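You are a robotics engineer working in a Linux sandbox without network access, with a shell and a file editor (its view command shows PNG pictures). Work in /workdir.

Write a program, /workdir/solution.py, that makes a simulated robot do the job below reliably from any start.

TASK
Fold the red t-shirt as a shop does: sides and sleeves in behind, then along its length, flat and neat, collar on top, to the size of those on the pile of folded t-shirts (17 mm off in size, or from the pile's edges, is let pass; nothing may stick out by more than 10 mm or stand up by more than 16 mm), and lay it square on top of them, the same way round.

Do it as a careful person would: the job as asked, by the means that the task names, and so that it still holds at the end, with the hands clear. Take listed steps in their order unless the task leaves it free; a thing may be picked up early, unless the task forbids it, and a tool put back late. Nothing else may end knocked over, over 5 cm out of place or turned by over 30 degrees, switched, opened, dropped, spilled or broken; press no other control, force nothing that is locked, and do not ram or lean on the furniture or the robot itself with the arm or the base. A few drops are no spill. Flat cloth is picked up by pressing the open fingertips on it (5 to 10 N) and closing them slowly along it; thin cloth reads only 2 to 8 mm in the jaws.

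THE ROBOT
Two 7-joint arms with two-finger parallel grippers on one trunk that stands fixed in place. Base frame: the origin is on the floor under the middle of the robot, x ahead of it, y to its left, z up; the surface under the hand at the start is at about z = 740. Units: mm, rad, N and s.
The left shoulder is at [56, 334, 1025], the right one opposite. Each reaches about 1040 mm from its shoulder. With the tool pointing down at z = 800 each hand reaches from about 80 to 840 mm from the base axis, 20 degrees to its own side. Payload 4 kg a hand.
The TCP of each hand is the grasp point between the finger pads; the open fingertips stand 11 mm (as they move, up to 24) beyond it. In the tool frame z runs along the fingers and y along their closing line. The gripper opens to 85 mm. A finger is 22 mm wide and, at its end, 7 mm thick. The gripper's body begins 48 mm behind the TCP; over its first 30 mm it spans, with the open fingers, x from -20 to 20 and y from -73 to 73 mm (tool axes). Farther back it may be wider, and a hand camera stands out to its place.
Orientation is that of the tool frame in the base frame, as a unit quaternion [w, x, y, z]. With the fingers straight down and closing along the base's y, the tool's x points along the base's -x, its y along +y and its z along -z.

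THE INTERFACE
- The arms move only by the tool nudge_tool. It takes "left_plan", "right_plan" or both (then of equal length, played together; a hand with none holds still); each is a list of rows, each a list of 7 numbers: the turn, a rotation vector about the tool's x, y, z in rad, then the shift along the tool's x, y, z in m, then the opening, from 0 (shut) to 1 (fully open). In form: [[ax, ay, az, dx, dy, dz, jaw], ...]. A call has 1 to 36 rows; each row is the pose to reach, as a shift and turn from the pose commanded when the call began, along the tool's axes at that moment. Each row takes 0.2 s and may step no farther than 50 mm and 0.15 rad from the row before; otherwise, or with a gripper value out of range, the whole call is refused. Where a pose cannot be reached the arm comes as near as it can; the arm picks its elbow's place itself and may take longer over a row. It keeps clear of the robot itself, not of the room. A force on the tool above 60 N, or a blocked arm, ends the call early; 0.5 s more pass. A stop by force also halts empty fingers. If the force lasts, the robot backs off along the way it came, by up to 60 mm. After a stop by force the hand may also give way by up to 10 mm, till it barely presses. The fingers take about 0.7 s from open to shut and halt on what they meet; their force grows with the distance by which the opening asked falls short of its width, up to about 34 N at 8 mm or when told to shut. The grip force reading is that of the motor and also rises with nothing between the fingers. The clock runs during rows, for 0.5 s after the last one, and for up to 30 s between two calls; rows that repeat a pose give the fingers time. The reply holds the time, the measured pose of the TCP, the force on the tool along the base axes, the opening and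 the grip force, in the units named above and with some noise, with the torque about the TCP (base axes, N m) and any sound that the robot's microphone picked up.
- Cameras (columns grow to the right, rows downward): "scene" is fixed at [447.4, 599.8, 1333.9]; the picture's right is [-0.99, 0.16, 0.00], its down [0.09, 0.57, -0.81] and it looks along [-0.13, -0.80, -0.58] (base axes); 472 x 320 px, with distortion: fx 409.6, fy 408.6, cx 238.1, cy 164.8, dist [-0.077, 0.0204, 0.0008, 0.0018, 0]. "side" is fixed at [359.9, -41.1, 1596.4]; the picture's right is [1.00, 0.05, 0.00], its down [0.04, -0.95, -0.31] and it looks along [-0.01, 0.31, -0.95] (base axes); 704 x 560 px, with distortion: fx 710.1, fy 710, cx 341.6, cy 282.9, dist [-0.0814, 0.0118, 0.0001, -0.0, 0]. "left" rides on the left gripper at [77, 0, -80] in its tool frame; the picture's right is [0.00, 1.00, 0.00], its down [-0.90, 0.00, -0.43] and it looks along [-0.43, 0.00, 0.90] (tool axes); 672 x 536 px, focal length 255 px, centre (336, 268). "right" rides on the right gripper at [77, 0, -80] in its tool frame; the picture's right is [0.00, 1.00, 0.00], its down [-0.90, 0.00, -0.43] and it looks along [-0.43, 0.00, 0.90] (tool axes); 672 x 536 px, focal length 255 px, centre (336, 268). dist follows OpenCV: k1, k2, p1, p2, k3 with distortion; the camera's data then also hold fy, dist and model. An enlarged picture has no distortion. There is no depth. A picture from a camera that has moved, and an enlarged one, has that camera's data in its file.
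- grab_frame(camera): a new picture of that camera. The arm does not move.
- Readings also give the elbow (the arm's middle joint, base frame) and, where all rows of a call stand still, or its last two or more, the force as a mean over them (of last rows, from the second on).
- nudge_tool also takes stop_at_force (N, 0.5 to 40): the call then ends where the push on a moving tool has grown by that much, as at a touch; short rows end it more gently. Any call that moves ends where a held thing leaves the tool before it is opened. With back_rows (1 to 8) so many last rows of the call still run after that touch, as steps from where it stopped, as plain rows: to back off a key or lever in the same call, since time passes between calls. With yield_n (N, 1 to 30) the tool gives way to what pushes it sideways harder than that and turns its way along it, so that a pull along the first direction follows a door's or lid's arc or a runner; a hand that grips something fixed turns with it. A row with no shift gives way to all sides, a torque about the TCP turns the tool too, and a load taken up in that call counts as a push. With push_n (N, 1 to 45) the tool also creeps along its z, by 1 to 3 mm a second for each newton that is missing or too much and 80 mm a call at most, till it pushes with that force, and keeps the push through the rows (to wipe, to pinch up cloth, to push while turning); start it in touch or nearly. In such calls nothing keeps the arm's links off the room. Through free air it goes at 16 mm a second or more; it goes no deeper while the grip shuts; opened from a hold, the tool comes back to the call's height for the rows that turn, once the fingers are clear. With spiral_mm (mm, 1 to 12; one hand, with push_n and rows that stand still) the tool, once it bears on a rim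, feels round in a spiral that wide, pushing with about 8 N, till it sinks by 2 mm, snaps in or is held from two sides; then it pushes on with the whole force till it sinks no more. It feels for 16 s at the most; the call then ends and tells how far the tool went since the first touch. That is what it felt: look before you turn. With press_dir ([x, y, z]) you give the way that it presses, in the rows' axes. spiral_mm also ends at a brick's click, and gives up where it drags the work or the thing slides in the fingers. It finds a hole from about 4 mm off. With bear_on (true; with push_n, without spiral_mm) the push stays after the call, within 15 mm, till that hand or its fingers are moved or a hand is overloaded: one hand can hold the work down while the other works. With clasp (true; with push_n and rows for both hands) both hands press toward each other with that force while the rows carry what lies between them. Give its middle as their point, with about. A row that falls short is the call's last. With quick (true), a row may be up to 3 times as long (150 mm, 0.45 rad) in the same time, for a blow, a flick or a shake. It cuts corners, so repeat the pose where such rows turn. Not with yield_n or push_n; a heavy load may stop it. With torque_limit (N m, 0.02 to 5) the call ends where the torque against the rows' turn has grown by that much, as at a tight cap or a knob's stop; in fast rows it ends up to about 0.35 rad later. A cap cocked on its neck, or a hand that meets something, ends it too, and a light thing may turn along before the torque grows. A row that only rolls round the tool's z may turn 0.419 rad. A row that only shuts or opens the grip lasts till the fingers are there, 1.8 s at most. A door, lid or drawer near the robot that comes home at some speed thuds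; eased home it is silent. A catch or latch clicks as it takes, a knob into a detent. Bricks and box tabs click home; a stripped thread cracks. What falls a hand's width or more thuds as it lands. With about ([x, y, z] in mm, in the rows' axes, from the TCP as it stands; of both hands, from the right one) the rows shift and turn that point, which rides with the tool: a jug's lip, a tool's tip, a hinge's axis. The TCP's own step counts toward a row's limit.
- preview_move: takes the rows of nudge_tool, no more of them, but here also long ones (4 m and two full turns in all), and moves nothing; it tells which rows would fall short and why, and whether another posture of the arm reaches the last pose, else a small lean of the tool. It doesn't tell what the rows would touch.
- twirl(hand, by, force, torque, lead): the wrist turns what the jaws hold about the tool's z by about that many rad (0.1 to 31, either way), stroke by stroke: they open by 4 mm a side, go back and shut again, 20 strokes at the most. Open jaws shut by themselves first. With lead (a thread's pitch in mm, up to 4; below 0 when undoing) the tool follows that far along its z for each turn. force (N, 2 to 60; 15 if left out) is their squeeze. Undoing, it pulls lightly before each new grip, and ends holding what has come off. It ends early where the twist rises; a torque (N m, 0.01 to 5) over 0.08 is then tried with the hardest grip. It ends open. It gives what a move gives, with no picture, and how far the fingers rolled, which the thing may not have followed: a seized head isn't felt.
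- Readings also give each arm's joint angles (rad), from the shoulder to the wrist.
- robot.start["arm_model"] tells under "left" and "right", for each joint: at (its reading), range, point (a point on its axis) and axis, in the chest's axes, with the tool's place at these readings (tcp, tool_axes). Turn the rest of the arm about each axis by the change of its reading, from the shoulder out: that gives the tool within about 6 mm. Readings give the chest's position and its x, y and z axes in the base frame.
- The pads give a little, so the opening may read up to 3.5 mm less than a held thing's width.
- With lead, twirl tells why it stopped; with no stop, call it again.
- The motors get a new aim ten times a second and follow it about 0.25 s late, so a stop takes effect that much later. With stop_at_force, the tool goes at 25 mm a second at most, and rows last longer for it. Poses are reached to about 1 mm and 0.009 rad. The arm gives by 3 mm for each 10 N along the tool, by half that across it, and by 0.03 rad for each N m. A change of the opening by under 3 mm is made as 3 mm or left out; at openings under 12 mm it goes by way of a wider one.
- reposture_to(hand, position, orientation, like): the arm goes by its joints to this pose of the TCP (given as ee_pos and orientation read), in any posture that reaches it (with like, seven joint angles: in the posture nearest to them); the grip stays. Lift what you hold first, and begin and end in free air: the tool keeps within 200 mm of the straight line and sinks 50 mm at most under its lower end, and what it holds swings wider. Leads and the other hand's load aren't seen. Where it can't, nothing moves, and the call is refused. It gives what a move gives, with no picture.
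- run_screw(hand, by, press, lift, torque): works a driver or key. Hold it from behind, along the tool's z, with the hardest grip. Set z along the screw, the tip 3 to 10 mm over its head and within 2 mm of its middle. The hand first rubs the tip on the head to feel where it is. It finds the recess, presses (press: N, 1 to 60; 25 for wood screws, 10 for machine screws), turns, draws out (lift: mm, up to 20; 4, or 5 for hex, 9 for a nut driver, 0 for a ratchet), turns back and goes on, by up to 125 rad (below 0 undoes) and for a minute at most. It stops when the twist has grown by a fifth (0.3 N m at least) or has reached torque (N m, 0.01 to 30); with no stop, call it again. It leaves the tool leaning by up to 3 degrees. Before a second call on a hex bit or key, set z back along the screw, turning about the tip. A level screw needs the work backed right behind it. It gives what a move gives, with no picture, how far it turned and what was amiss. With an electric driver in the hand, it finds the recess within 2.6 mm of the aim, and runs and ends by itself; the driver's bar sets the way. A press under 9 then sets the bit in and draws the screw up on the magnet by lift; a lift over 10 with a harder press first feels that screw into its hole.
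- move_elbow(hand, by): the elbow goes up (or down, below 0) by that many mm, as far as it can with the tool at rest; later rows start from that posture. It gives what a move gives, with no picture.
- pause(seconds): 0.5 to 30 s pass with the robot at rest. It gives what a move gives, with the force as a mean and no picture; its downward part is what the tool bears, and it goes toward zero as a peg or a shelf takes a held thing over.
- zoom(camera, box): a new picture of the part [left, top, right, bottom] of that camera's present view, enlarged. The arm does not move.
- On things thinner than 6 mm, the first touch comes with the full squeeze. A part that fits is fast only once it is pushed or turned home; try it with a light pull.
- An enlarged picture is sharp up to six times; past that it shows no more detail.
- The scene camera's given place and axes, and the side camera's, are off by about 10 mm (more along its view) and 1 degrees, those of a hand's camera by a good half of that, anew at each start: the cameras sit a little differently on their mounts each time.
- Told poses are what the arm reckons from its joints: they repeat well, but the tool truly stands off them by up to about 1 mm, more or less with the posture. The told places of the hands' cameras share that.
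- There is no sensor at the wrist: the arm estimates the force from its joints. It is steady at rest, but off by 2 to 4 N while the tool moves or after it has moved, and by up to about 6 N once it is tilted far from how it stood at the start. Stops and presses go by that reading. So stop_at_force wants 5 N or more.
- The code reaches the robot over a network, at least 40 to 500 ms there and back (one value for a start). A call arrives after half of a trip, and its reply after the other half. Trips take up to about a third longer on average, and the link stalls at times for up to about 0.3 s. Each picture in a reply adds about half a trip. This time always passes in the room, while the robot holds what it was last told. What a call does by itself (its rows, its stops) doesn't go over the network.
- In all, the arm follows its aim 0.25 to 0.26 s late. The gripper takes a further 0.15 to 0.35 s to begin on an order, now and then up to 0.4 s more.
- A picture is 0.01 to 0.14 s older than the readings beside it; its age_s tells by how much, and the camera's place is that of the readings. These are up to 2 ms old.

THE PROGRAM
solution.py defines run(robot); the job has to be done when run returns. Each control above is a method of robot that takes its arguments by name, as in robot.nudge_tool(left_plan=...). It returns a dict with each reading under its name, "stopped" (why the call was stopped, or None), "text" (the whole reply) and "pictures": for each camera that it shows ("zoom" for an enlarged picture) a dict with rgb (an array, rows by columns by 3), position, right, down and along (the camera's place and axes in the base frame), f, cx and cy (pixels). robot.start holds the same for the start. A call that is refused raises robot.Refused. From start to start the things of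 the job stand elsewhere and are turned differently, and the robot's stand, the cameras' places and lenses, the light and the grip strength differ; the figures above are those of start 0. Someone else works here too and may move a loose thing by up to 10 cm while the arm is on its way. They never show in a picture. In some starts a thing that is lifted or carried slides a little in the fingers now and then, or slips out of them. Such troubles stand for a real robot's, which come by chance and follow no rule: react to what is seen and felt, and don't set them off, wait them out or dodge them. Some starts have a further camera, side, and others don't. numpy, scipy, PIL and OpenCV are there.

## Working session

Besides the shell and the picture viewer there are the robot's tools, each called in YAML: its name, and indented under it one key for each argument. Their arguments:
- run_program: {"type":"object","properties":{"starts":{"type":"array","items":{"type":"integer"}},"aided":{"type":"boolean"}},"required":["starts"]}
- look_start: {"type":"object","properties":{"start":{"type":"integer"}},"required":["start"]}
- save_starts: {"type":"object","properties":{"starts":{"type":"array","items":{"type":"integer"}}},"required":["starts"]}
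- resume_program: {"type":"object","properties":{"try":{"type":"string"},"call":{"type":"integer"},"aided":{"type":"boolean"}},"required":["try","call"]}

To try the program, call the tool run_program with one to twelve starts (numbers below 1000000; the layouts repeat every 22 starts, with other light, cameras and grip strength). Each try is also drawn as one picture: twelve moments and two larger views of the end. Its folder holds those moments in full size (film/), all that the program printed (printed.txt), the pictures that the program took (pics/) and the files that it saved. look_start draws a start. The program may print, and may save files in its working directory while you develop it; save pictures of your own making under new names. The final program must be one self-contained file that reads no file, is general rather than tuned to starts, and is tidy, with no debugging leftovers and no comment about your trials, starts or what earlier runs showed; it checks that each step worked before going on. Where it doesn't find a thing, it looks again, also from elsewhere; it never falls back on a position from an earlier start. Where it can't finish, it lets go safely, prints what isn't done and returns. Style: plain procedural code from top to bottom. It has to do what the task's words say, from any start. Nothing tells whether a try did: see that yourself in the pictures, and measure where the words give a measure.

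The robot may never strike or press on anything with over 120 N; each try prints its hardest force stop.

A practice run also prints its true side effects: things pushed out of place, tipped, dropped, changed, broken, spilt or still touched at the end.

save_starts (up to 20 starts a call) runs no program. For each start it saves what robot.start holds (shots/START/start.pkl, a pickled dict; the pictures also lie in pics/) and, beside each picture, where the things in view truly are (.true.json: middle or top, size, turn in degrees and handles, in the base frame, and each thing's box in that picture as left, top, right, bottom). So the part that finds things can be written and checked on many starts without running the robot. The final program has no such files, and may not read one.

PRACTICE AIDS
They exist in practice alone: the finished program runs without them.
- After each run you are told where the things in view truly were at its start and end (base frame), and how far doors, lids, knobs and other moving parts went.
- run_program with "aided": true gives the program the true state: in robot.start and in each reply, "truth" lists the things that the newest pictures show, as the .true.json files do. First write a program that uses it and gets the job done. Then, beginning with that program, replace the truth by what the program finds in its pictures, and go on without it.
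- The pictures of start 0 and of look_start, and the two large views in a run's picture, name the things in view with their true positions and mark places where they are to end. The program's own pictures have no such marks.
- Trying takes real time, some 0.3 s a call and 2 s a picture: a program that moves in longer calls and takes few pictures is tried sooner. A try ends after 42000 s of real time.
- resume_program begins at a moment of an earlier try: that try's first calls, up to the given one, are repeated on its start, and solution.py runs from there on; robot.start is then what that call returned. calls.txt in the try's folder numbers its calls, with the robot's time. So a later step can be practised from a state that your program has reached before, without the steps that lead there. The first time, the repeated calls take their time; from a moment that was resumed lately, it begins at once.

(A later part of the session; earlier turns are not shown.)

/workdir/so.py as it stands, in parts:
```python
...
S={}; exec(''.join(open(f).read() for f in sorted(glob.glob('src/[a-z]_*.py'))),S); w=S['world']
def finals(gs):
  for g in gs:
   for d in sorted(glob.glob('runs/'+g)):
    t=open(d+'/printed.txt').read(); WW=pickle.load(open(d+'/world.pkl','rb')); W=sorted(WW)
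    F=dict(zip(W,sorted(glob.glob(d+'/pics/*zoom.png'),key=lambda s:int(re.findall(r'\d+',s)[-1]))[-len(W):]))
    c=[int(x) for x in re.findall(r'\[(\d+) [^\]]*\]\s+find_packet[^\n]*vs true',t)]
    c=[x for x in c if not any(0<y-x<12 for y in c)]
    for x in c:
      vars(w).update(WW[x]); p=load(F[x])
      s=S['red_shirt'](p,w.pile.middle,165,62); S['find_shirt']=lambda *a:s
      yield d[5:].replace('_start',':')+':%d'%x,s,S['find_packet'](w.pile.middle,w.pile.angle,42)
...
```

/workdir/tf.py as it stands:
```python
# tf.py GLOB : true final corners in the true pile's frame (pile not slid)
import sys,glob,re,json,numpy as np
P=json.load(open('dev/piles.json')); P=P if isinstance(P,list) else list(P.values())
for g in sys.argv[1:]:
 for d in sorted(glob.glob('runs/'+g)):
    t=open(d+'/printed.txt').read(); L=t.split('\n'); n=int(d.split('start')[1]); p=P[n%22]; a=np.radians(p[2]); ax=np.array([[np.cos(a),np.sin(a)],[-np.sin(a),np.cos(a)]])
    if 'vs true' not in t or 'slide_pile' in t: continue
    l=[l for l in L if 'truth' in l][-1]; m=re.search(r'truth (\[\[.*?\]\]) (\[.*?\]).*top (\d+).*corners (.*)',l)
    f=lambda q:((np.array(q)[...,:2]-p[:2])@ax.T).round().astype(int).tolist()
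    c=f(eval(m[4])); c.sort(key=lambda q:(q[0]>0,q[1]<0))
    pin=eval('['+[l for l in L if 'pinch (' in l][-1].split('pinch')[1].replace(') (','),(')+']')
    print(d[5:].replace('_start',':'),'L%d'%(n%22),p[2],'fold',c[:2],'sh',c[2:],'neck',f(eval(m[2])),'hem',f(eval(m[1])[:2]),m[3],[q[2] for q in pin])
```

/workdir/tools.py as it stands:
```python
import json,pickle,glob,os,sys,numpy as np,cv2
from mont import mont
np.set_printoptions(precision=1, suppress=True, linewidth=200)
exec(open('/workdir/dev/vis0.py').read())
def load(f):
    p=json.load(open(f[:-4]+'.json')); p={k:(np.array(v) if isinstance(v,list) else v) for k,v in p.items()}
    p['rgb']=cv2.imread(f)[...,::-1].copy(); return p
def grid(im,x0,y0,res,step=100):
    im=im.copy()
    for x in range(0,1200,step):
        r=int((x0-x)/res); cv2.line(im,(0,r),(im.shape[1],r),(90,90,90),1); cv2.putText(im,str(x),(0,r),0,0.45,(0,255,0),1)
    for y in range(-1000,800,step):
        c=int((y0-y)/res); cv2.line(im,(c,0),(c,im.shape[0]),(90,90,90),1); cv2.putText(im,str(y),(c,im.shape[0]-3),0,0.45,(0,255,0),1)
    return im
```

View /workdir/tmp/m.jpg

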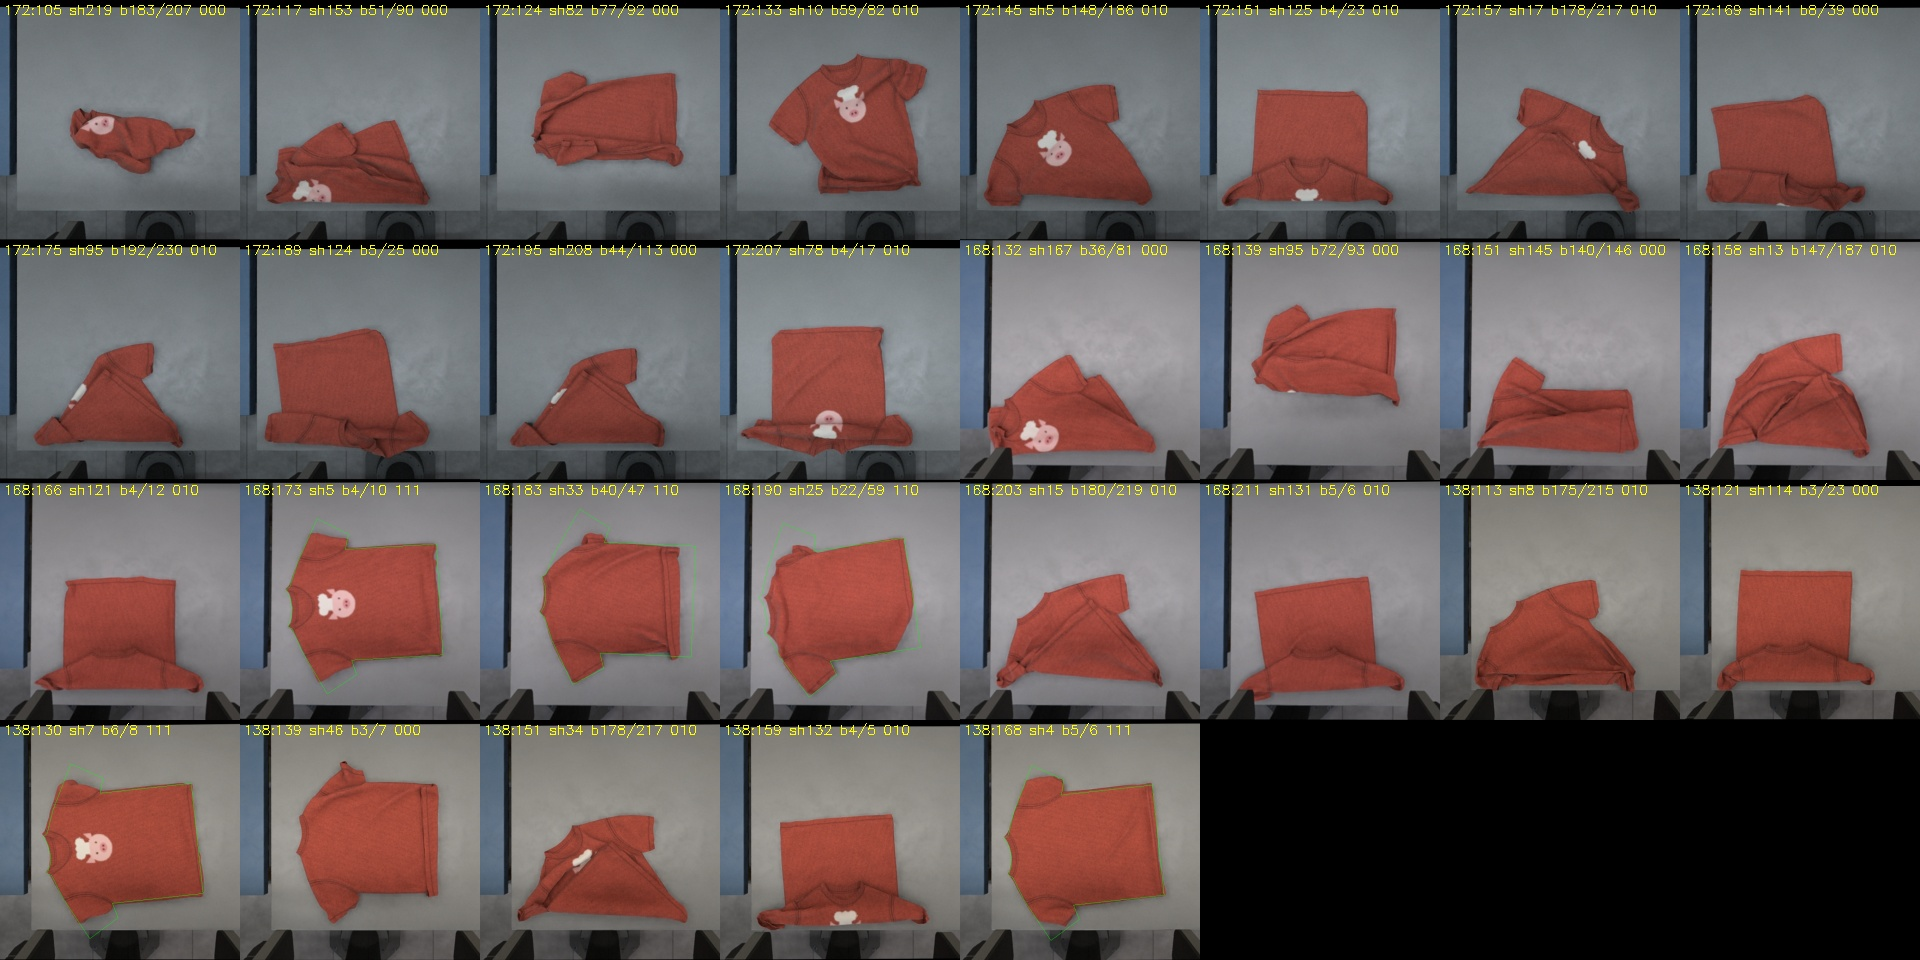

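run_program:
  starts: [155,143,138,158,147,156,152,154,168,118,113,104]
  aided: true

```text
start 155: the program ran to its end; ended at 364 s after 117 calls; force stops 0; side effects: none; picture: runs/049_start155/film.png
truly, at the start (base frame, mm): red t-shirt middle [601.0, -105.0, 762.0], its own corners (two of the hem, then the upper outer ends) [[549.0, -112.0, 745.0], [567.0, -103.0, 742.0], [639.0, -161.0, 741.0], [515.0, -28.0, 741.0]], the middle of its top edge [648.0, -60.0, 742.0], 23% lying open; folded teal t-shirt middle [638.0, -524.0, 771.0], turned -69.0 degrees; folded yellow t-shirt middle [646.0, -516.0, 750.0], turned -71.0 degrees
truly, at the end (base frame, mm): red t-shirt middle [633.0, -530.0, 793.0], its own corners (two of the hem, then the upper outer ends) [[685.0, -429.0, 785.0], [745.0, -545.0, 786.0], [662.0, -558.0, 790.0], [662.0, -477.0, 790.0]], the middle of its top edge [740.0, -498.0, 786.0], 27% lying open; folded teal t-shirt middle [638.0, -524.0, 771.0], turned -69.0 degrees; folded yellow t-shirt middle [646.0, -516.0, 750.0], turned -71.0 degrees

start 143: the program ran to its end; ended at 286 s after 96 calls; force stops 0; side effects: none; picture: runs/049_start143/film.png
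truly, at the start (base frame, mm): red t-shirt middle [625.0, -95.0, 762.0], its own corners (two of the hem, then the upper outer ends) [[574.0, -109.0, 745.0], [592.0, -97.0, 742.0], [670.0, -146.0, 741.0], [529.0, -30.0, 741.0]], the middle of its top edge [666.0, -44.0, 742.0], 23% lying open; folded teal t-shirt middle [676.0, -420.0, 771.0], turned -68.0 degrees; folded yellow t-shirt middle [684.0, -412.0, 750.0], turned -71.0 degrees
truly, at the end (base frame, mm): red t-shirt middle [670.0, -426.0, 794.0], its own corners (two of the hem, then the upper outer ends) [[731.0, -347.0, 784.0], [760.0, -449.0, 786.0], [718.0, -475.0, 799.0], [689.0, -386.0, 790.0]], the middle of its top edge [774.0, -375.0, 783.0], 28% lying open; folded teal t-shirt middle [676.0, -420.0, 771.0], turned -68.0 degrees; folded yellow t-shirt middle [684.0, -412.0, 750.0], turned -71.0 degrees

start 138: the program ran to its end; ended at 298 s after 99 calls; force stops 0; side effects: none; picture: runs/049_start138/film.png
truly, at the start (base frame, mm): red t-shirt middle [564.0, -197.0, 762.0], its own corners (two of the hem, then the upper outer ends) [[512.0, -196.0, 745.0], [532.0, -190.0, 742.0], [593.0, -259.0, 741.0], [491.0, -107.0, 741.0]], the middle of its top edge [618.0, -160.0, 742.0], 23% lying open; folded teal t-shirt middle [529.0, -536.0, 771.0], turned -76.0 degrees; folded yellow t-shirt middle [539.0, -524.0, 750.0], turned -79.0 degrees
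truly, at the end (base frame, mm): red t-shirt middle [515.0, -541.0, 794.0], its own corners (two of the hem, then the upper outer ends) [[596.0, -483.0, 788.0], [624.0, -594.0, 784.0], [554.0, -586.0, 797.0], [556.0, -520.0, 790.0]], the middle of its top edge [624.0, -521.0, 783.0], 27% lying open; folded teal t-shirt middle [529.0, -536.0, 771.0], turned -76.0 degrees; folded yellow t-shirt middle [539.0, -524.0, 750.0], turned -79.0 degrees

start 158: the program ran to its end; ended at 303 s after 101 calls; force stops 0; side effects: none; picture: runs/049_start158/film.png
truly, at the start (base frame, mm): red t-shirt middle [546.0, -129.0, 762.0], its own corners (two of the hem, then the upper outer ends) [[499.0, -152.0, 745.0], [514.0, -137.0, 742.0], [600.0, -171.0, 741.0], [440.0, -82.0, 741.0]], the middle of its top edge [577.0, -72.0, 742.0], 22% lying open; folded teal t-shirt middle [576.0, -537.0, 771.0], turned -63.0 degrees; folded yellow t-shirt middle [582.0, -533.0, 750.0], turned -65.0 degrees
truly, at the end (base frame, mm): red t-shirt middle [561.0, -546.0, 793.0], its own corners (two of the hem, then the upper outer ends) [[612.0, -479.0, 787.0], [669.0, -558.0, 788.0], [600.0, -585.0, 795.0], [557.0, -480.0, 791.0]], the middle of its top edge [667.0, -493.0, 783.0], 29% lying open; folded teal t-shirt middle [576.0, -537.0, 771.0], turned -63.0 degrees; folded yellow t-shirt middle [582.0, -533.0, 750.0], turned -65.0 degrees

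start 147: the program ran to its end; ended at 307 s after 95 calls; force stops 0; side effects: none; picture: runs/049_start147/film.png
truly, at the start (base frame, mm): red t-shirt middle [523.0, -53.0, 762.0], its own corners (two of the hem, then the upper outer ends) [[471.0, -54.0, 745.0], [491.0, -47.0, 742.0], [554.0, -114.0, 741.0], [448.0, 35.0, 741.0]], the middle of its top edge [576.0, -15.0, 742.0], 23% lying open; folded teal t-shirt middle [611.0, -383.0, 771.0], turned -68.0 degrees; folded yellow t-shirt middle [619.0, -375.0, 750.0], turned -71.0 degrees
truly, at the end (base frame, mm): red t-shirt middle [600.0, -393.0, 793.0], its own corners (two of the hem, then the upper outer ends) [[650.0, -325.0, 786.0], [715.0, -412.0, 786.0], [640.0, -423.0, 792.0], [633.0, -374.0, 786.0]], the middle of its top edge [706.0, -358.0, 783.0], 28% lying open; folded teal t-shirt middle [611.0, -383.0, 771.0], turned -68.0 degrees; folded yellow t-shirt middle [619.0, -375.0, 750.0], turned -71.0 degrees

start 156: the program ran to its end; ended at 311 s after 96 calls; force stops 0; side effects: none; picture: runs/049_start156/film.png
truly, at the start (base frame, mm): red t-shirt middle [540.0, 146.0, 762.0], its own corners (two of the hem, then the upper outer ends) [[490.0, 131.0, 745.0], [507.0, 142.0, 742.0], [586.0, 95.0, 741.0], [443.0, 209.0, 741.0]], the middle of its top edge [580.0, 197.0, 742.0], 23% lying open; folded teal t-shirt middle [588.0, -322.0, 771.0], turned -92.0 degrees; folded yellow t-shirt middle [598.0, -321.0, 750.0], turned -95.0 degrees
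truly, at the end (base frame, mm): red t-shirt middle [578.0, -321.0, 793.0], its own corners (two of the hem, then the upper outer ends) [[668.0, -300.0, 784.0], [675.0, -354.0, 793.0], [611.0, -372.0, 793.0], [600.0, -297.0, 797.0]], the middle of its top edge [692.0, -326.0, 783.0], 27% lying open; folded teal t-shirt middle [587.0, -322.0, 771.0], turned -92.0 degrees; folded yellow t-shirt middle [598.0, -321.0, 750.0], turned -95.0 degrees

start 152: the program ran to its end; ended at 322 s after 102 calls; force stops 0; side effects: none; picture: runs/049_start152/film.png
truly, at the start (base frame, mm): red t-shirt middle [562.0, 15.0, 762.0], its own corners (two of the hem, then the upper outer ends) [[513.0, -2.0, 745.0], [529.0, 10.0, 742.0], [610.0, -34.0, 741.0], [463.0, 74.0, 741.0]], the middle of its top edge [600.0, 68.0, 742.0], 23% lying open; folded teal t-shirt middle [526.0, -443.0, 771.0], turned -106.0 degrees; folded yellow t-shirt middle [536.0, -443.0, 750.0], turned -108.0 degrees
truly, at the end (base frame, mm): red t-shirt middle [514.0, -443.0, 793.0], its own corners (two of the hem, then the upper outer ends) [[615.0, -432.0, 787.0], [585.0, -510.0, 787.0], [525.0, -470.0, 795.0], [540.0, -412.0, 791.0]], the middle of its top edge [618.0, -486.0, 783.0], 27% lying open; folded teal t-shirt middle [526.0, -443.0, 771.0], turned -106.0 degrees; folded yellow t-shirt middle [536.0, -443.0, 750.0], turned -108.0 degrees

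start 154: the program ran to its end; ended at 289 s after 99 calls; force stops 0; side effects: none; picture: runs/049_start154/film.png
truly, at the start (base frame, mm): red t-shirt middle [438.0, 69.0, 762.0], its own corners (two of the hem, then the upper outer ends) [[389.0, 51.0, 745.0], [405.0, 64.0, 742.0], [487.0, 21.0, 741.0], [338.0, 127.0, 741.0]], the middle of its top edge [475.0, 123.0, 742.0], 23% lying open; folded teal t-shirt middle [531.0, -301.0, 771.0], turned -65.0 degrees; folded yellow t-shirt middle [538.0, -295.0, 750.0], turned -68.0 degrees
truly, at the end (base frame, mm): red t-shirt middle [518.0, -308.0, 793.0], its own corners (two of the hem, then the upper outer ends) [[590.0, -230.0, 789.0], [640.0, -322.0, 786.0], [573.0, -332.0, 791.0], [515.0, -252.0, 791.0]], the middle of its top edge [613.0, -255.0, 783.0], 28% lying open; folded teal t-shirt middle [531.0, -301.0, 771.0], turned -65.0 degrees; folded yellow t-shirt middle [538.0, -295.0, 750.0], turned -68.0 degrees

start 168: the program ran to its end; ended at 347 s after 113 calls; force stops 0; side effects: none; picture: runs/049_start168/film.png
truly, at the start (base frame, mm): red t-shirt middle [494.0, -371.0, 762.0], its own corners (two of the hem, then the upper outer ends) [[442.0, -364.0, 745.0], [463.0, -360.0, 742.0], [515.0, -437.0, 741.0], [434.0, -273.0, 741.0]], the middle of its top edge [552.0, -342.0, 742.0], 23% lying open; folded teal t-shirt middle [497.0, -727.0, 771.0], turned -115.0 degrees; folded yellow t-shirt middle [506.0, -722.0, 750.0], turned -118.0 degrees
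truly, at the end (base frame, mm): red t-shirt middle [472.0, -713.0, 793.0], its own corners (two of the hem, then the upper outer ends) [[567.0, -711.0, 784.0], [533.0, -789.0, 785.0], [456.0, -781.0, 791.0], [512.0, -719.0, 789.0]], the middle of its top edge [574.0, -773.0, 784.0], 29% lying open; folded teal t-shirt middle [482.0, -714.0, 771.0], turned -116.0 degrees; folded yellow t-shirt middle [494.0, -712.0, 750.0], turned -116.0 degrees

start 118: the program ran to its end; ended at 334 s after 100 calls; force stops 0; side effects: none; picture: runs/049_start118/film.png
truly, at the start (base frame, mm): red t-shirt middle [477.0, -17.0, 762.0], its own corners (two of the hem, then the upper outer ends) [[427.0, -3.0, 745.0], [448.0, -2.0, 742.0], [489.0, -85.0, 741.0], [430.0, 88.0, 741.0]], the middle of its top edge [539.0, 4.0, 742.0], 23% lying open; folded teal t-shirt middle [386.0, -342.0, 771.0], turned -73.0 degrees; folded yellow t-shirt middle [395.0, -331.0, 750.0], turned -76.0 degrees
truly, at the end (base frame, mm): red t-shirt middle [373.0, -344.0, 793.0], its own corners (two of the hem, then the upper outer ends) [[438.0, -260.0, 785.0], [466.0, -383.0, 787.0], [416.0, -383.0, 798.0], [408.0, -293.0, 789.0]], the middle of its top edge [479.0, -293.0, 783.0], 28% lying open; folded teal t-shirt middle [386.0, -342.0, 771.0], turned -73.0 degrees; folded yellow t-shirt middle [395.0, -331.0, 750.0], turned -76.0 degrees

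start 113: the program ran to its end; ended at 305 s after 98 calls; force stops 0; side effects: none; picture: runs/049_start113/film.png
truly, at the start (base frame, mm): red t-shirt middle [553.0, 156.0, 762.0], its own corners (two of the hem, then the upper outer ends) [[501.0, 147.0, 745.0], [520.0, 157.0, 742.0], [593.0, 101.0, 741.0], [464.0, 231.0, 741.0]], the middle of its top edge [599.0, 203.0, 742.0], 23% lying open; folded teal t-shirt middle [441.0, -292.0, 771.0], turned -108.0 degrees; folded yellow t-shirt middle [451.0, -291.0, 750.0], turned -110.0 degrees
truly, at the end (base frame, mm): red t-shirt middle [432.0, -292.0, 793.0], its own corners (two of the hem, then the upper outer ends) [[527.0, -277.0, 788.0], [515.0, -366.0, 786.0], [441.0, -320.0, 793.0], [467.0, -286.0, 787.0]], the middle of its top edge [536.0, -337.0, 783.0], 27% lying open; folded teal t-shirt middle [441.0, -292.0, 771.0], turned -108.0 degrees; folded yellow t-shirt middle [451.0, -291.0, 750.0], turned -110.0 degrees

start 104: the program ran to its end; ended at 342 s after 109 calls; force stops 0; side effects: none; picture: runs/049_start104/film.png
truly, at the start (base frame, mm): red t-shirt middle [627.0, -117.0, 762.0], its own corners (two of the hem, then the upper outer ends) [[577.0, -129.0, 745.0], [594.0, -118.0, 742.0], [671.0, -169.0, 741.0], [534.0, -49.0, 741.0]], the middle of its top edge [670.0, -67.0, 742.0], 23% lying open; folded teal t-shirt middle [664.0, -405.0, 771.0], turned -92.0 degrees; folded yellow t-shirt middle [674.0, -403.0, 750.0], turned -94.0 degrees
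truly, at the end (base frame, mm): red t-shirt middle [655.0, -406.0, 793.0], its own corners (two of the hem, then the upper outer ends) [[749.0, -380.0, 791.0], [758.0, -472.0, 786.0], [669.0, -465.0, 796.0], [707.0, -421.0, 799.0]], the middle of its top edge [765.0, -406.0, 783.0], 28% lying open; folded teal t-shirt middle [664.0, -405.0, 771.0], turned -91.0 degrees; folded yellow t-shirt middle [674.0, -403.0, 750.0], turned -94.0 degrees
```

```bash
cd /workdir; python3 sm.py '049*' | cut -c1-400; for d in runs/049*; do echo -n "${d#*start}: "; grep -B1 "vs true" $d/printed.txt | grep -o -e "top [0-9]*" -e "\[2[0-9.]*, [0-9.]*\] w \[[^]]*\]" | tr '\n' ' '; echo; done; python3 tf.py '049*'; sed -i 's/0<y-x<12/0<y-x<25/' so.py; python3 so.py '049*'
```

```text
104: L16 v0 D18 H31 first44[90,90] strip54 178/176/178 P66[217,188]^781 P97[229,195]^809 w[179,189,194] vs[-121,-96][111,100]3 <relief 23840 22 28> <The red shirt lies folded on the pile.>
113: L3 v0 D20 H32 first47[88,89] strip57 175/172/172 P67[220,180]^777 P86[228,184]^813 w[169,183,182] vs[-113,-95][114,89]-0 <relief 22541 18 26> <The red shirt lies folded on the pile.>
118: L8 v0 D18 H30 first45[83,83] strip55 174/175/188 P67[218,186]^789 P88[238,191]^813 w[174,190,179] vs[-119,-95][119,98]3 <relief 25702 20 30> <The red shirt lies folded on the pile.>
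138: L6 v0 D20 H32 first47[85,81] strip57 175/175/174 P67[225,183]^786 P87[227,191]^810 w[177,185,187] vs[-121,-99][106,91]-1 <relief 22965 22 28> <The red shirt lies folded on the pile.>
143: L11 v0 D18 H31 first44[85,87] strip54 173/173/176 P64[214,180]^779 P84[229,188]^815 w[169,186,184] vs[-117,-94][114,94]2 <relief 22276 16 28> <The red shirt lies folded on the pile.>
147: L15 v0 D18 H30 first43[87,90] strip53 173/172/176 P63[226,183]^782 P83[236,190]^814 w[164,188,186] vs[-123,-101][110,89]-1 <relief 21966 22 30> <The red shirt lies folded on the pile.>
152: L20 v0 D20 H32 first47[85,94] strip57 170/171/174 P69[222,183]^781 P90[230,188]^812 w[173,184,176] vs[-117,-97][112,90]1 <relief 21479 20 30> <The red shirt lies folded on the pile.>
154: L0 v0 D20 H33 first48[82,88] strip58 179/178/180 P68[219,187]^780 P87[229,197]^809 w[179,189,196] vs[-122,-101][106,96]-0 <relief 21948 20 26> <The red shirt lies folded on the pile.>
155: L1 v0 D18 T30 H38 first53[92,100] strip63 173/173/174 P73[218,181]^780 P105[234,186]^812 w[166,180,181] vs[-119,-95][114,91]-1 <relief 25545 20 28> <The red shirt lies folded on the pile.>
156: L2 v0 D18 H30 first45[85,83] strip55 175/172/171 P65[213,183]^776 P84[228,188]^811 w[173,184,185] vs[-116,-92][116,97]2 <relief 24417 20 26> <The red shirt lies folded on the pile.>
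158: L4 v0 D20 H33 first48[84,84] strip58 175/176/179 P70[219,184]^779 P89[238,192]^811 w[179,187,183] vs[-123,-99][114,93]-1 <relief 23143 22 28> <The red shirt lies folded on the pile.>
168: L14 v0 D22 H35 first50[93,96] strip60 174/177/181 P66[216,185]^796 <slide_pile> P76[217,184]^796 P97[233,190]^811 w[175,185,185] vs[-200,147][34,337]-2 <relief 12852 18 28> <The red shirt lies folded on the pile.> <slide_pile>
104: top 816 [220.8, 213.8] w [184, 200, 212] top 809 [228.3, 202.2] w [177, 192, 202] top 809 [229.0, 195.0] w [179, 189, 194] 
113: top 820 [220.6, 194.1] w [170, 190, 190] top 813 [228.2, 184.6] w [169, 183, 182] 
118: top 819 [228.4, 205.4] w [179, 202, 191] top 813 [238.3, 191.5] w [174, 190, 179] 
138: top 821 [225.5, 204.7] w [180, 192, 202] top 810 [227.8, 191.4] w [177, 185, 187] 
143: top 824 [219.0, 207.3] w [176, 195, 196] top 815 [229.6, 188.6] w [169, 186, 184] 
147: top 823 [229.7, 209.6] w [168, 201, 203] top 814 [236.2, 190.9] w [164, 188, 186] 
152: top 824 [223.0, 201.0] w [170, 188, 187] top 812 [230.4, 188.0] w [173, 184, 176] 
154: top 815 [226.8, 210.3] w [182, 198, 208] top 809 [229.0, 197.3] w [179, 189, 196] 
155: top 819 [230.2, 226.9] w [173, 205, 214] top 812 [232.7, 204.0] w [166, 185, 189] top 812 [234.3, 186.5] w [166, 180, 181] 
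156: top 818 [222.9, 198.4] w [178, 188, 193] top 811 [228.2, 188.3] w [173, 184, 185] 
158: top 820 [231.9, 212.4] w [179, 200, 199] top 811 [238.2, 192.1] w [179, 187, 183] 
168: top 818 [226.2, 197.6] w [176, 189, 190] top 811 [233.6, 190.0] w [175, 185, 185] 
049:104 L16 -2.0 fold [[-113, 81], [-102, -92]] sh [[86, 99], [90, -93]] neck [101, 3] hem [[84, 28], [96, -64]] 809 [7.6, 6.9]
049:113 L3 -18.0 fold [[-106, 82], [-109, -82]] sh [[98, 87], [97, -91]] neck [104, -13] hem [[77, 41], [93, -48]] 813 [5.8, 6.8]
049:118 L8 17.0 fold [[-115, 79], [-103, -85]] sh [[97, 91], [101, -79]] neck [103, 20] hem [[74, 63], [65, -63]] 813 [7.6, 6.5]
049:138 L6 14.0 fold [[-109, 90], [-106, -84]] sh [[94, 81], [82, -94]] neck [96, -8] hem [[78, 35], [78, -79]] 810 [6.0, 5.6]
049:143 L11 22.0 fold [[-105, 79], [-101, -87]] sh [[101, 94], [99, -94]] neck [108, 5] hem [[78, 47], [67, -58]] 815 [8.1, 6.8]
049:147 L15 22.0 fold [[-119, 79], [-111, -78]] sh [[86, 86], [88, -99]] neck [97, -12] hem [[58, 39], [86, -66]] 814 [6.0, 6.4]
049:152 L20 -16.0 fold [[-114, 76], [-108, -82]] sh [[96, 80], [108, -71]] neck [100, -16] hem [[83, 35], [75, -48]] 812 [5.6, 6.8]
049:154 L0 25.0 fold [[-119, 82], [-110, -90]] sh [[81, 95], [84, -99]] neck [94, 7] hem [[83, 39], [90, -65]] 809 [6.9, 7.1]
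049:155 L1 21.0 fold [[-110, 76], [-106, -80]] sh [[95, 83], [93, -93]] neck [105, -12] hem [[78, 72], [92, -58]] 812 [5.2, 6.0]
049:156 L2 -2.0 fold [[-111, 79], [-103, -88]] sh [[87, 98], [100, -85]] neck [105, 0] hem [[80, 25], [89, -29]] 811 [7.6, 7.2]
049:158 L4 27.0 fold [[-117, 85], [-115, -86]] sh [[99, 88], [92, -90]] neck [101, -2] hem [[58, 35], [73, -61]] 811 [5.8, 6.4]
```

View /workdir/tmp/m.jpg

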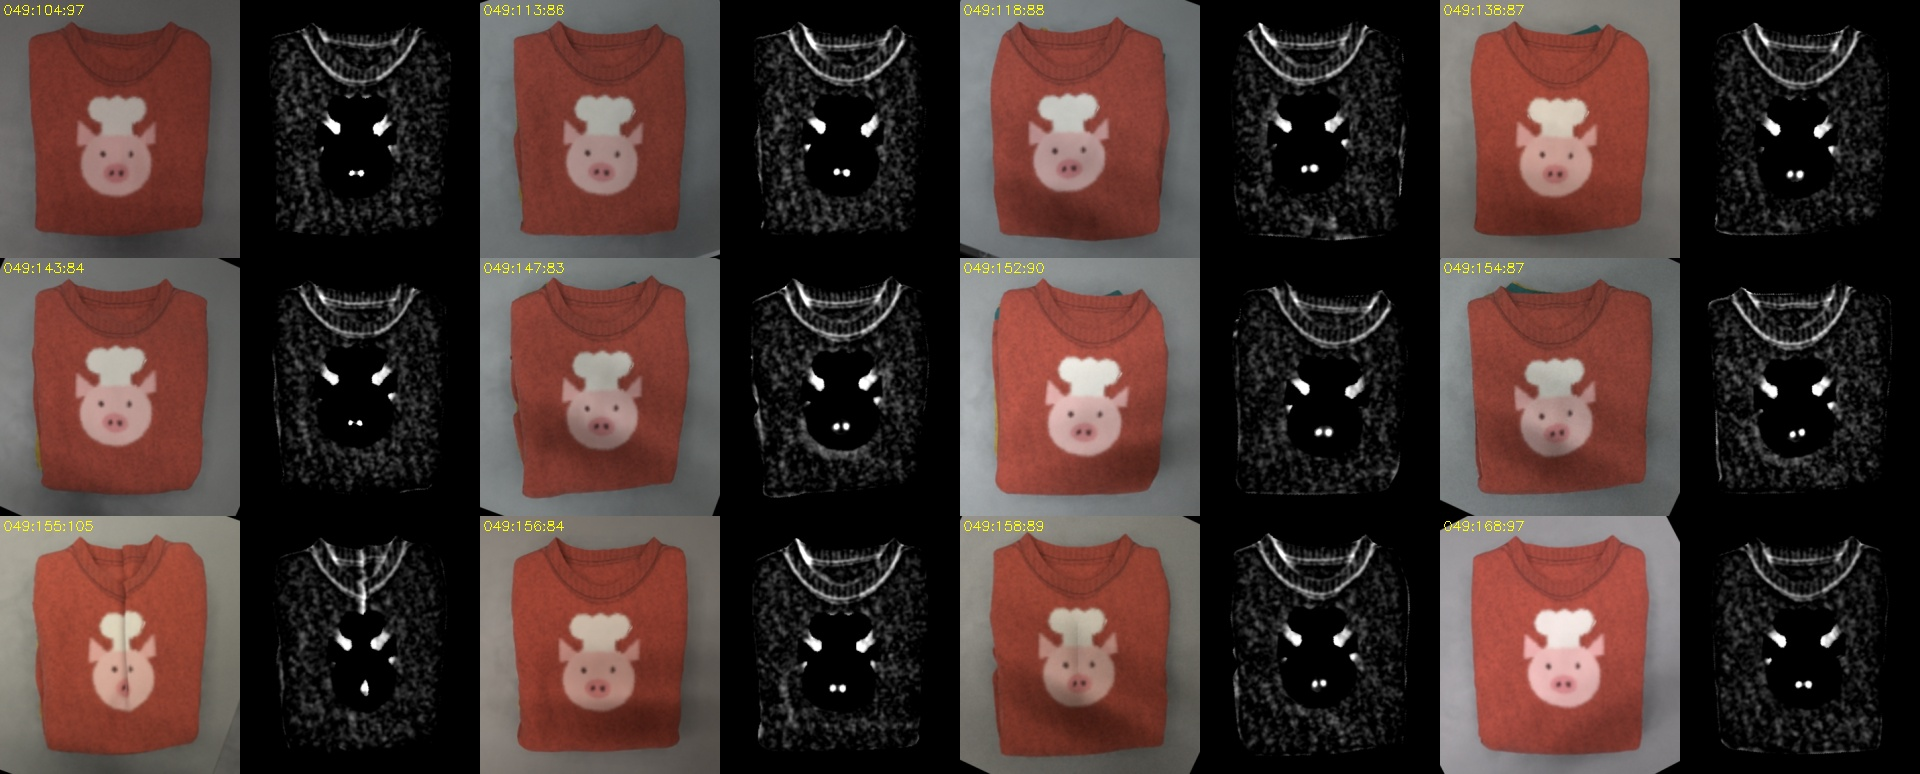

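```bash
cd /workdir && cp -r src tmp/src_049 && cat > tmp/t.py <<'EOF'
from so import *
o=[]
for n,s,k in finals(['049*','046*','045*','043*','042*']):
    red=S['balanced'](s.image)[...,0]
    d=cv2.morphologyEx(np.log(red+0.05),cv2.MORPH_BLACKHAT,np.ones((13,13),np.uint8))
    v,u=np.mgrid[-90:91,-60:61]; m=(k.middle+np.dstack([v,u])@k.axes-s.corner).astype(np.float32)
    r=cv2.remap(d,m,None,1)
    o.append('%s %d %d'%(n,1000*cv2.blur(np.minimum(r,.1),(3,101))[50:-50].max(),1000*cv2.blur(np.minimum(r,.15),(3,121))[60:-60].max()))
print('; '.join(o))
EOF
python3 tmp/t.py
```

```text
049:104:97 44 46; 049:113:86 49 50; 049:118:88 48 51; 049:138:87 46 52; 049:143:84 43 44; 049:147:83 48 52; 049:152:90 46 46; 049:154:87 51 54; 049:155:105 97 133; 049:156:84 48 52; 049:158:89 49 48; 049:168:97 40 43; 046:138:81 43 47; 046:138:208 45 48; 046:141:93 50 52; 046:141:257 47 49; 046:143:77 48 49; 046:143:187 45 44; 046:147:76 45 47; 046:147:210 52 60; 046:152:84 42 45; 046:152:200 52 52; 046:154:83 51 52; 046:154:180 52 60; 046:155:87 43 45; 046:155:193 42 43; 046:156:78 44 48; 046:156:179 45 53; 046:158:83 50 56; 046:158:174 48 51; 046:168:93 37 38; 046:172:85 48 50; 046:190:93 55 55; 046:190:225 43 45; 045:116:81 45 47; 045:119:85 48 50; 045:121:78 44 45; 045:124:94 47 48; 045:125:77 43 45; 045:130:83 47 54; 045:131:80 50 55; 045:133:89 50 54; 045:144:86 52 52; 045:146:90 53 58; 045:150:93 44 46; 043:100:82 49 53; 043:107:84 51 59; 043:111:79 45 46; 043:112:78 49 56; 043:113:80 53 54; 043:117:80 46 54; 043:118:87 44 48; 043:136:100 47 49; 043:137:88 44 44; 043:352:83 44 47; 042:106:84 54 56; 042:111:86 46 48; 042:116:80 45 52; 042:118:80 52 55; 042:119:83 51 55; 042:120:81 47 48; 042:123:87 49 51; 042:124:86 48 51; 042:136:82 49 53; 042:137:87 44 47; 042:352:81 47 48
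```

```bash
cd /workdir && ls && wc -l src/*.py dev/hooks.py && cat mk.sh && cat dev/hooks.py && cat ed.py
```

```text
__pycache__
cal.py
dev
dry.py
ed.py
fin.py
hm.py
l3.sh
l4.sh
last.sh
last2.sh
lf.py
lg.sh
mk.sh
mont.py
om.py
ov.py
pe.py
pe2.py
pics
pk.py
rs.py
runs
seq.py
shots
sm.py
so.py
solution.py
sq.py
src
start0
t1.py
t2.py
t3.py
t4.py
t5.py
t6.py
tf.py
tl.py
tmp
tools.py
tr.py
  269 src/a_motion.py
  115 src/b_vision.py
  142 src/c_shapes.py
   93 src/d_look.py
  310 src/e_cloth.py
  103 src/f_fold.py
  179 src/g_pile.py
   70 dev/hooks.py
 1281 total
#!/bin/bash
cat src/[a-z]_*.py dev/hooks.py ${1:+dev/$1.py} > solution.py; python3 -m py_compile solution.py; date


# ================================================================ dev hooks
import time as _time, sys as _sys, traceback as _tb, pickle as _pk
np.set_printoptions(precision=1, suppress=True, linewidth=200)
_T0=_time.time()
def _log(*a): print('[%s %.0fs r%.0f]'%(getattr(world,'calls',0),world.reading['time_s'],_time.time()-_T0),*[round(x,1) if isinstance(x,float) else (x.round(1).tolist() if isinstance(x,np.ndarray) else x) for x in a])
world.log=_log
class _Spy:
    def __init__(s,r): s._r=r; s.start=r.start; s.Refused=r.Refused; world.calls=0; s.saved={}
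    def __getattr__(s,n):
        def f(**k):
            r=getattr(s._r,n)(**k); world.calls+=1
            if n=='nudge_tool':
                ex=[l[:200] for l in r['text'].split('\n') if not l.strip().startswith(('left_','right_','chest','time_s','stops so far','left joints','right joints'))]
                if ex: _log('  NOTE',ex,r['left_ee_pos'],r['right_ee_pos'],np.array(r['left_joint angles']),np.array(r['right_joint angles']))
                F=max(np.linalg.norm(r[h+'_ft_force']) for h in HANDS)
                if F>20: _log('  FORCE',r['left_ft_force'],r['right_ft_force'])
            if n=='zoom':
                s.saved[world.calls]={k:v for k,v in vars(world).items() if k not in('robot','reading','log','peek')}; s.saved[world.calls]['at']=dict(world.at)
                _pk.dump(s.saved,open('world.pkl','wb'))
                for t in r.get('truth',[]):
                    if 'red' in t['name'] and hasattr(world,'place'): _log('  truth',np.array(t['own_corners']).astype(int).tolist(),t['neck'],'open',t['lies_open'],'top',t['top_z'],'corners',np.array(t['corners']).astype(int)[:,:2].tolist())
            return r
        return f
def _wrap(name,after=None):
    g=globals()[name]
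    def f(*a,**k):
        if after is None: _log(name)
        r=g(*a,**k)
        if after: _log(' ',name,*after(r,*a))
        return r
    globals()[name]=f
for _n in 'draw_out spread_by_tip lay_by_hem lay_by_shoulders turn_over fold_length lay_on_pile fetch slide_pile'.split(): _wrap(_n)
_wrap('pinch',lambda r,sp,*a:[(h[0],sp[h][:2].round().tolist(),world.reading[h+'_gripper_width'],world.reading[h+'_ft_force'][2]) for h in sp])
_wrap('camera_correction',lambda r,*a:[world.dbg[0],np.round(world.dbg[1:],2).tolist()])
_wrap('find_pile',lambda r,*a:[world.pile.middle,float(world.pile.angle),world.pile.size,world.place,float(world.near),float(world.far),float(world.left)])
_wrap('edges_in_place',lambda r,s:[*map(bool,r),'area',s.area,'print',s.printed,s.origin,float(s.angle),[int(reach_at(s.local,1,g,SLEEVE_LEVEL)) for g in(1,-1)]])
_PILES=[[531.0, -301.0, 25.0], [638.0, -524.0, 21.0], [587.0, -322.0, -2.0], [441.0, -292.0, -18.0], [576.0, -537.0, 27.0], [540.0, -384.0, -24.0], [529.0, -536.0, 14.0], [638.0, -275.0, -24.0], [386.0, -342.0, 17.0], [580.0, -483.0, -20.0], [449.0, -464.0, 1.0], [676.0, -420.0, 22.0], [465.0, -430.0, 32.0], [545.0, -408.0, -23.0], [497.0, -727.0, -25.0], [611.0, -383.0, 22.0], [664.0, -405.0, -2.0], [537.0, -431.0, -7.0], [636.0, -457.0, 11.0], [566.0, -488.0, 7.0], [526.0, -443.0, -16.0], [572.0, -369.0, 9.0]]
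def _fp(r,*a):
    o=[r.middle,float(r.angle),r.size,'w',[int(reach_at(r.local,1,1,t)+reach_at(r.local,1,-1,t)) for t in(-95,0,80)]]
    if len(a)>2 and a[2]:
        P=_PILES[world.layout]; l=(r.outline-P[:2])@frame(P[2]).T; o+=['vs true pile',l.min(0),l.max(0),float(r.angle-P[2])]
    return o
_wrap('find_packet',_fp)
def _sv(r):
    world.layout=int(np.argmin(np.linalg.norm(np.array(_PILES)[:,:2]-world.pile.middle,axis=1))); world.variant=0
    P=_PILES[world.layout]; return ['layout',world.layout,'variant',world.variant,'err',world.pile.middle-P[:2],float(world.pile.angle-P[2])]
_wrap('survey',_sv)
_pinch=pinch
def pinch(spots,*a,**k):
    try: _pinch(spots,*a,**k)
    except Setback: _log('  pinch failed',{h:s.round().tolist() for h,s in spots.items()}); raise
def _peek(half=190,drop=60):
    c=world.robot.start['pictures'].get('scene') or world.robot.grab_frame(camera='scene')['pictures']['scene']; p=(np.array(world.reading['left_ee_pos'])+world.reading['right_ee_pos'])/2-[0,0,drop]-c['position']
    d=p@c['along']; u=np.array([p@c['right'],p@c['down']])*c['f']/d+[c['cx'],c['cy']]; r=half*c['f']/d
    try: world.robot.zoom(camera='scene',box=np.clip(np.r_[u-r,u+r],0,list(c['rgb'].shape[1::-1])*2).astype(int).tolist())
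    except Exception as e: print('peek',e)
world.peek=_peek
ATTEMPTS=1
_next=next_step
def next_step(shirt,done):
    r=_next(shirt,done)
    if r and len(done)>6: raise RuntimeError('dev cut')
    return r
_run=run
def run(robot):
    try: _run(_Spy(robot))
    except Exception: _tb.print_exc(file=_sys.stdout)
    print("\n"*3000)
def sub(f,a,b,c=1):
    s=open(f).read(); assert a in s,(f,a); open(f,'w').write(s.replace(a,b,c))
def cut(f,a,b,new):
    s=open(f).read(); i=s.index(a); j=s.index(b,i) if b else len(s); open(f,'w').write(s[:i]+new+s[j:])
A,B,C,D,E,F,G=('src/'+n for n in ('a_motion.py','b_vision.py','c_shapes.py','d_look.py','e_cloth.py','f_fold.py','g_pile.py'))
H='dev/hooks.py'
```

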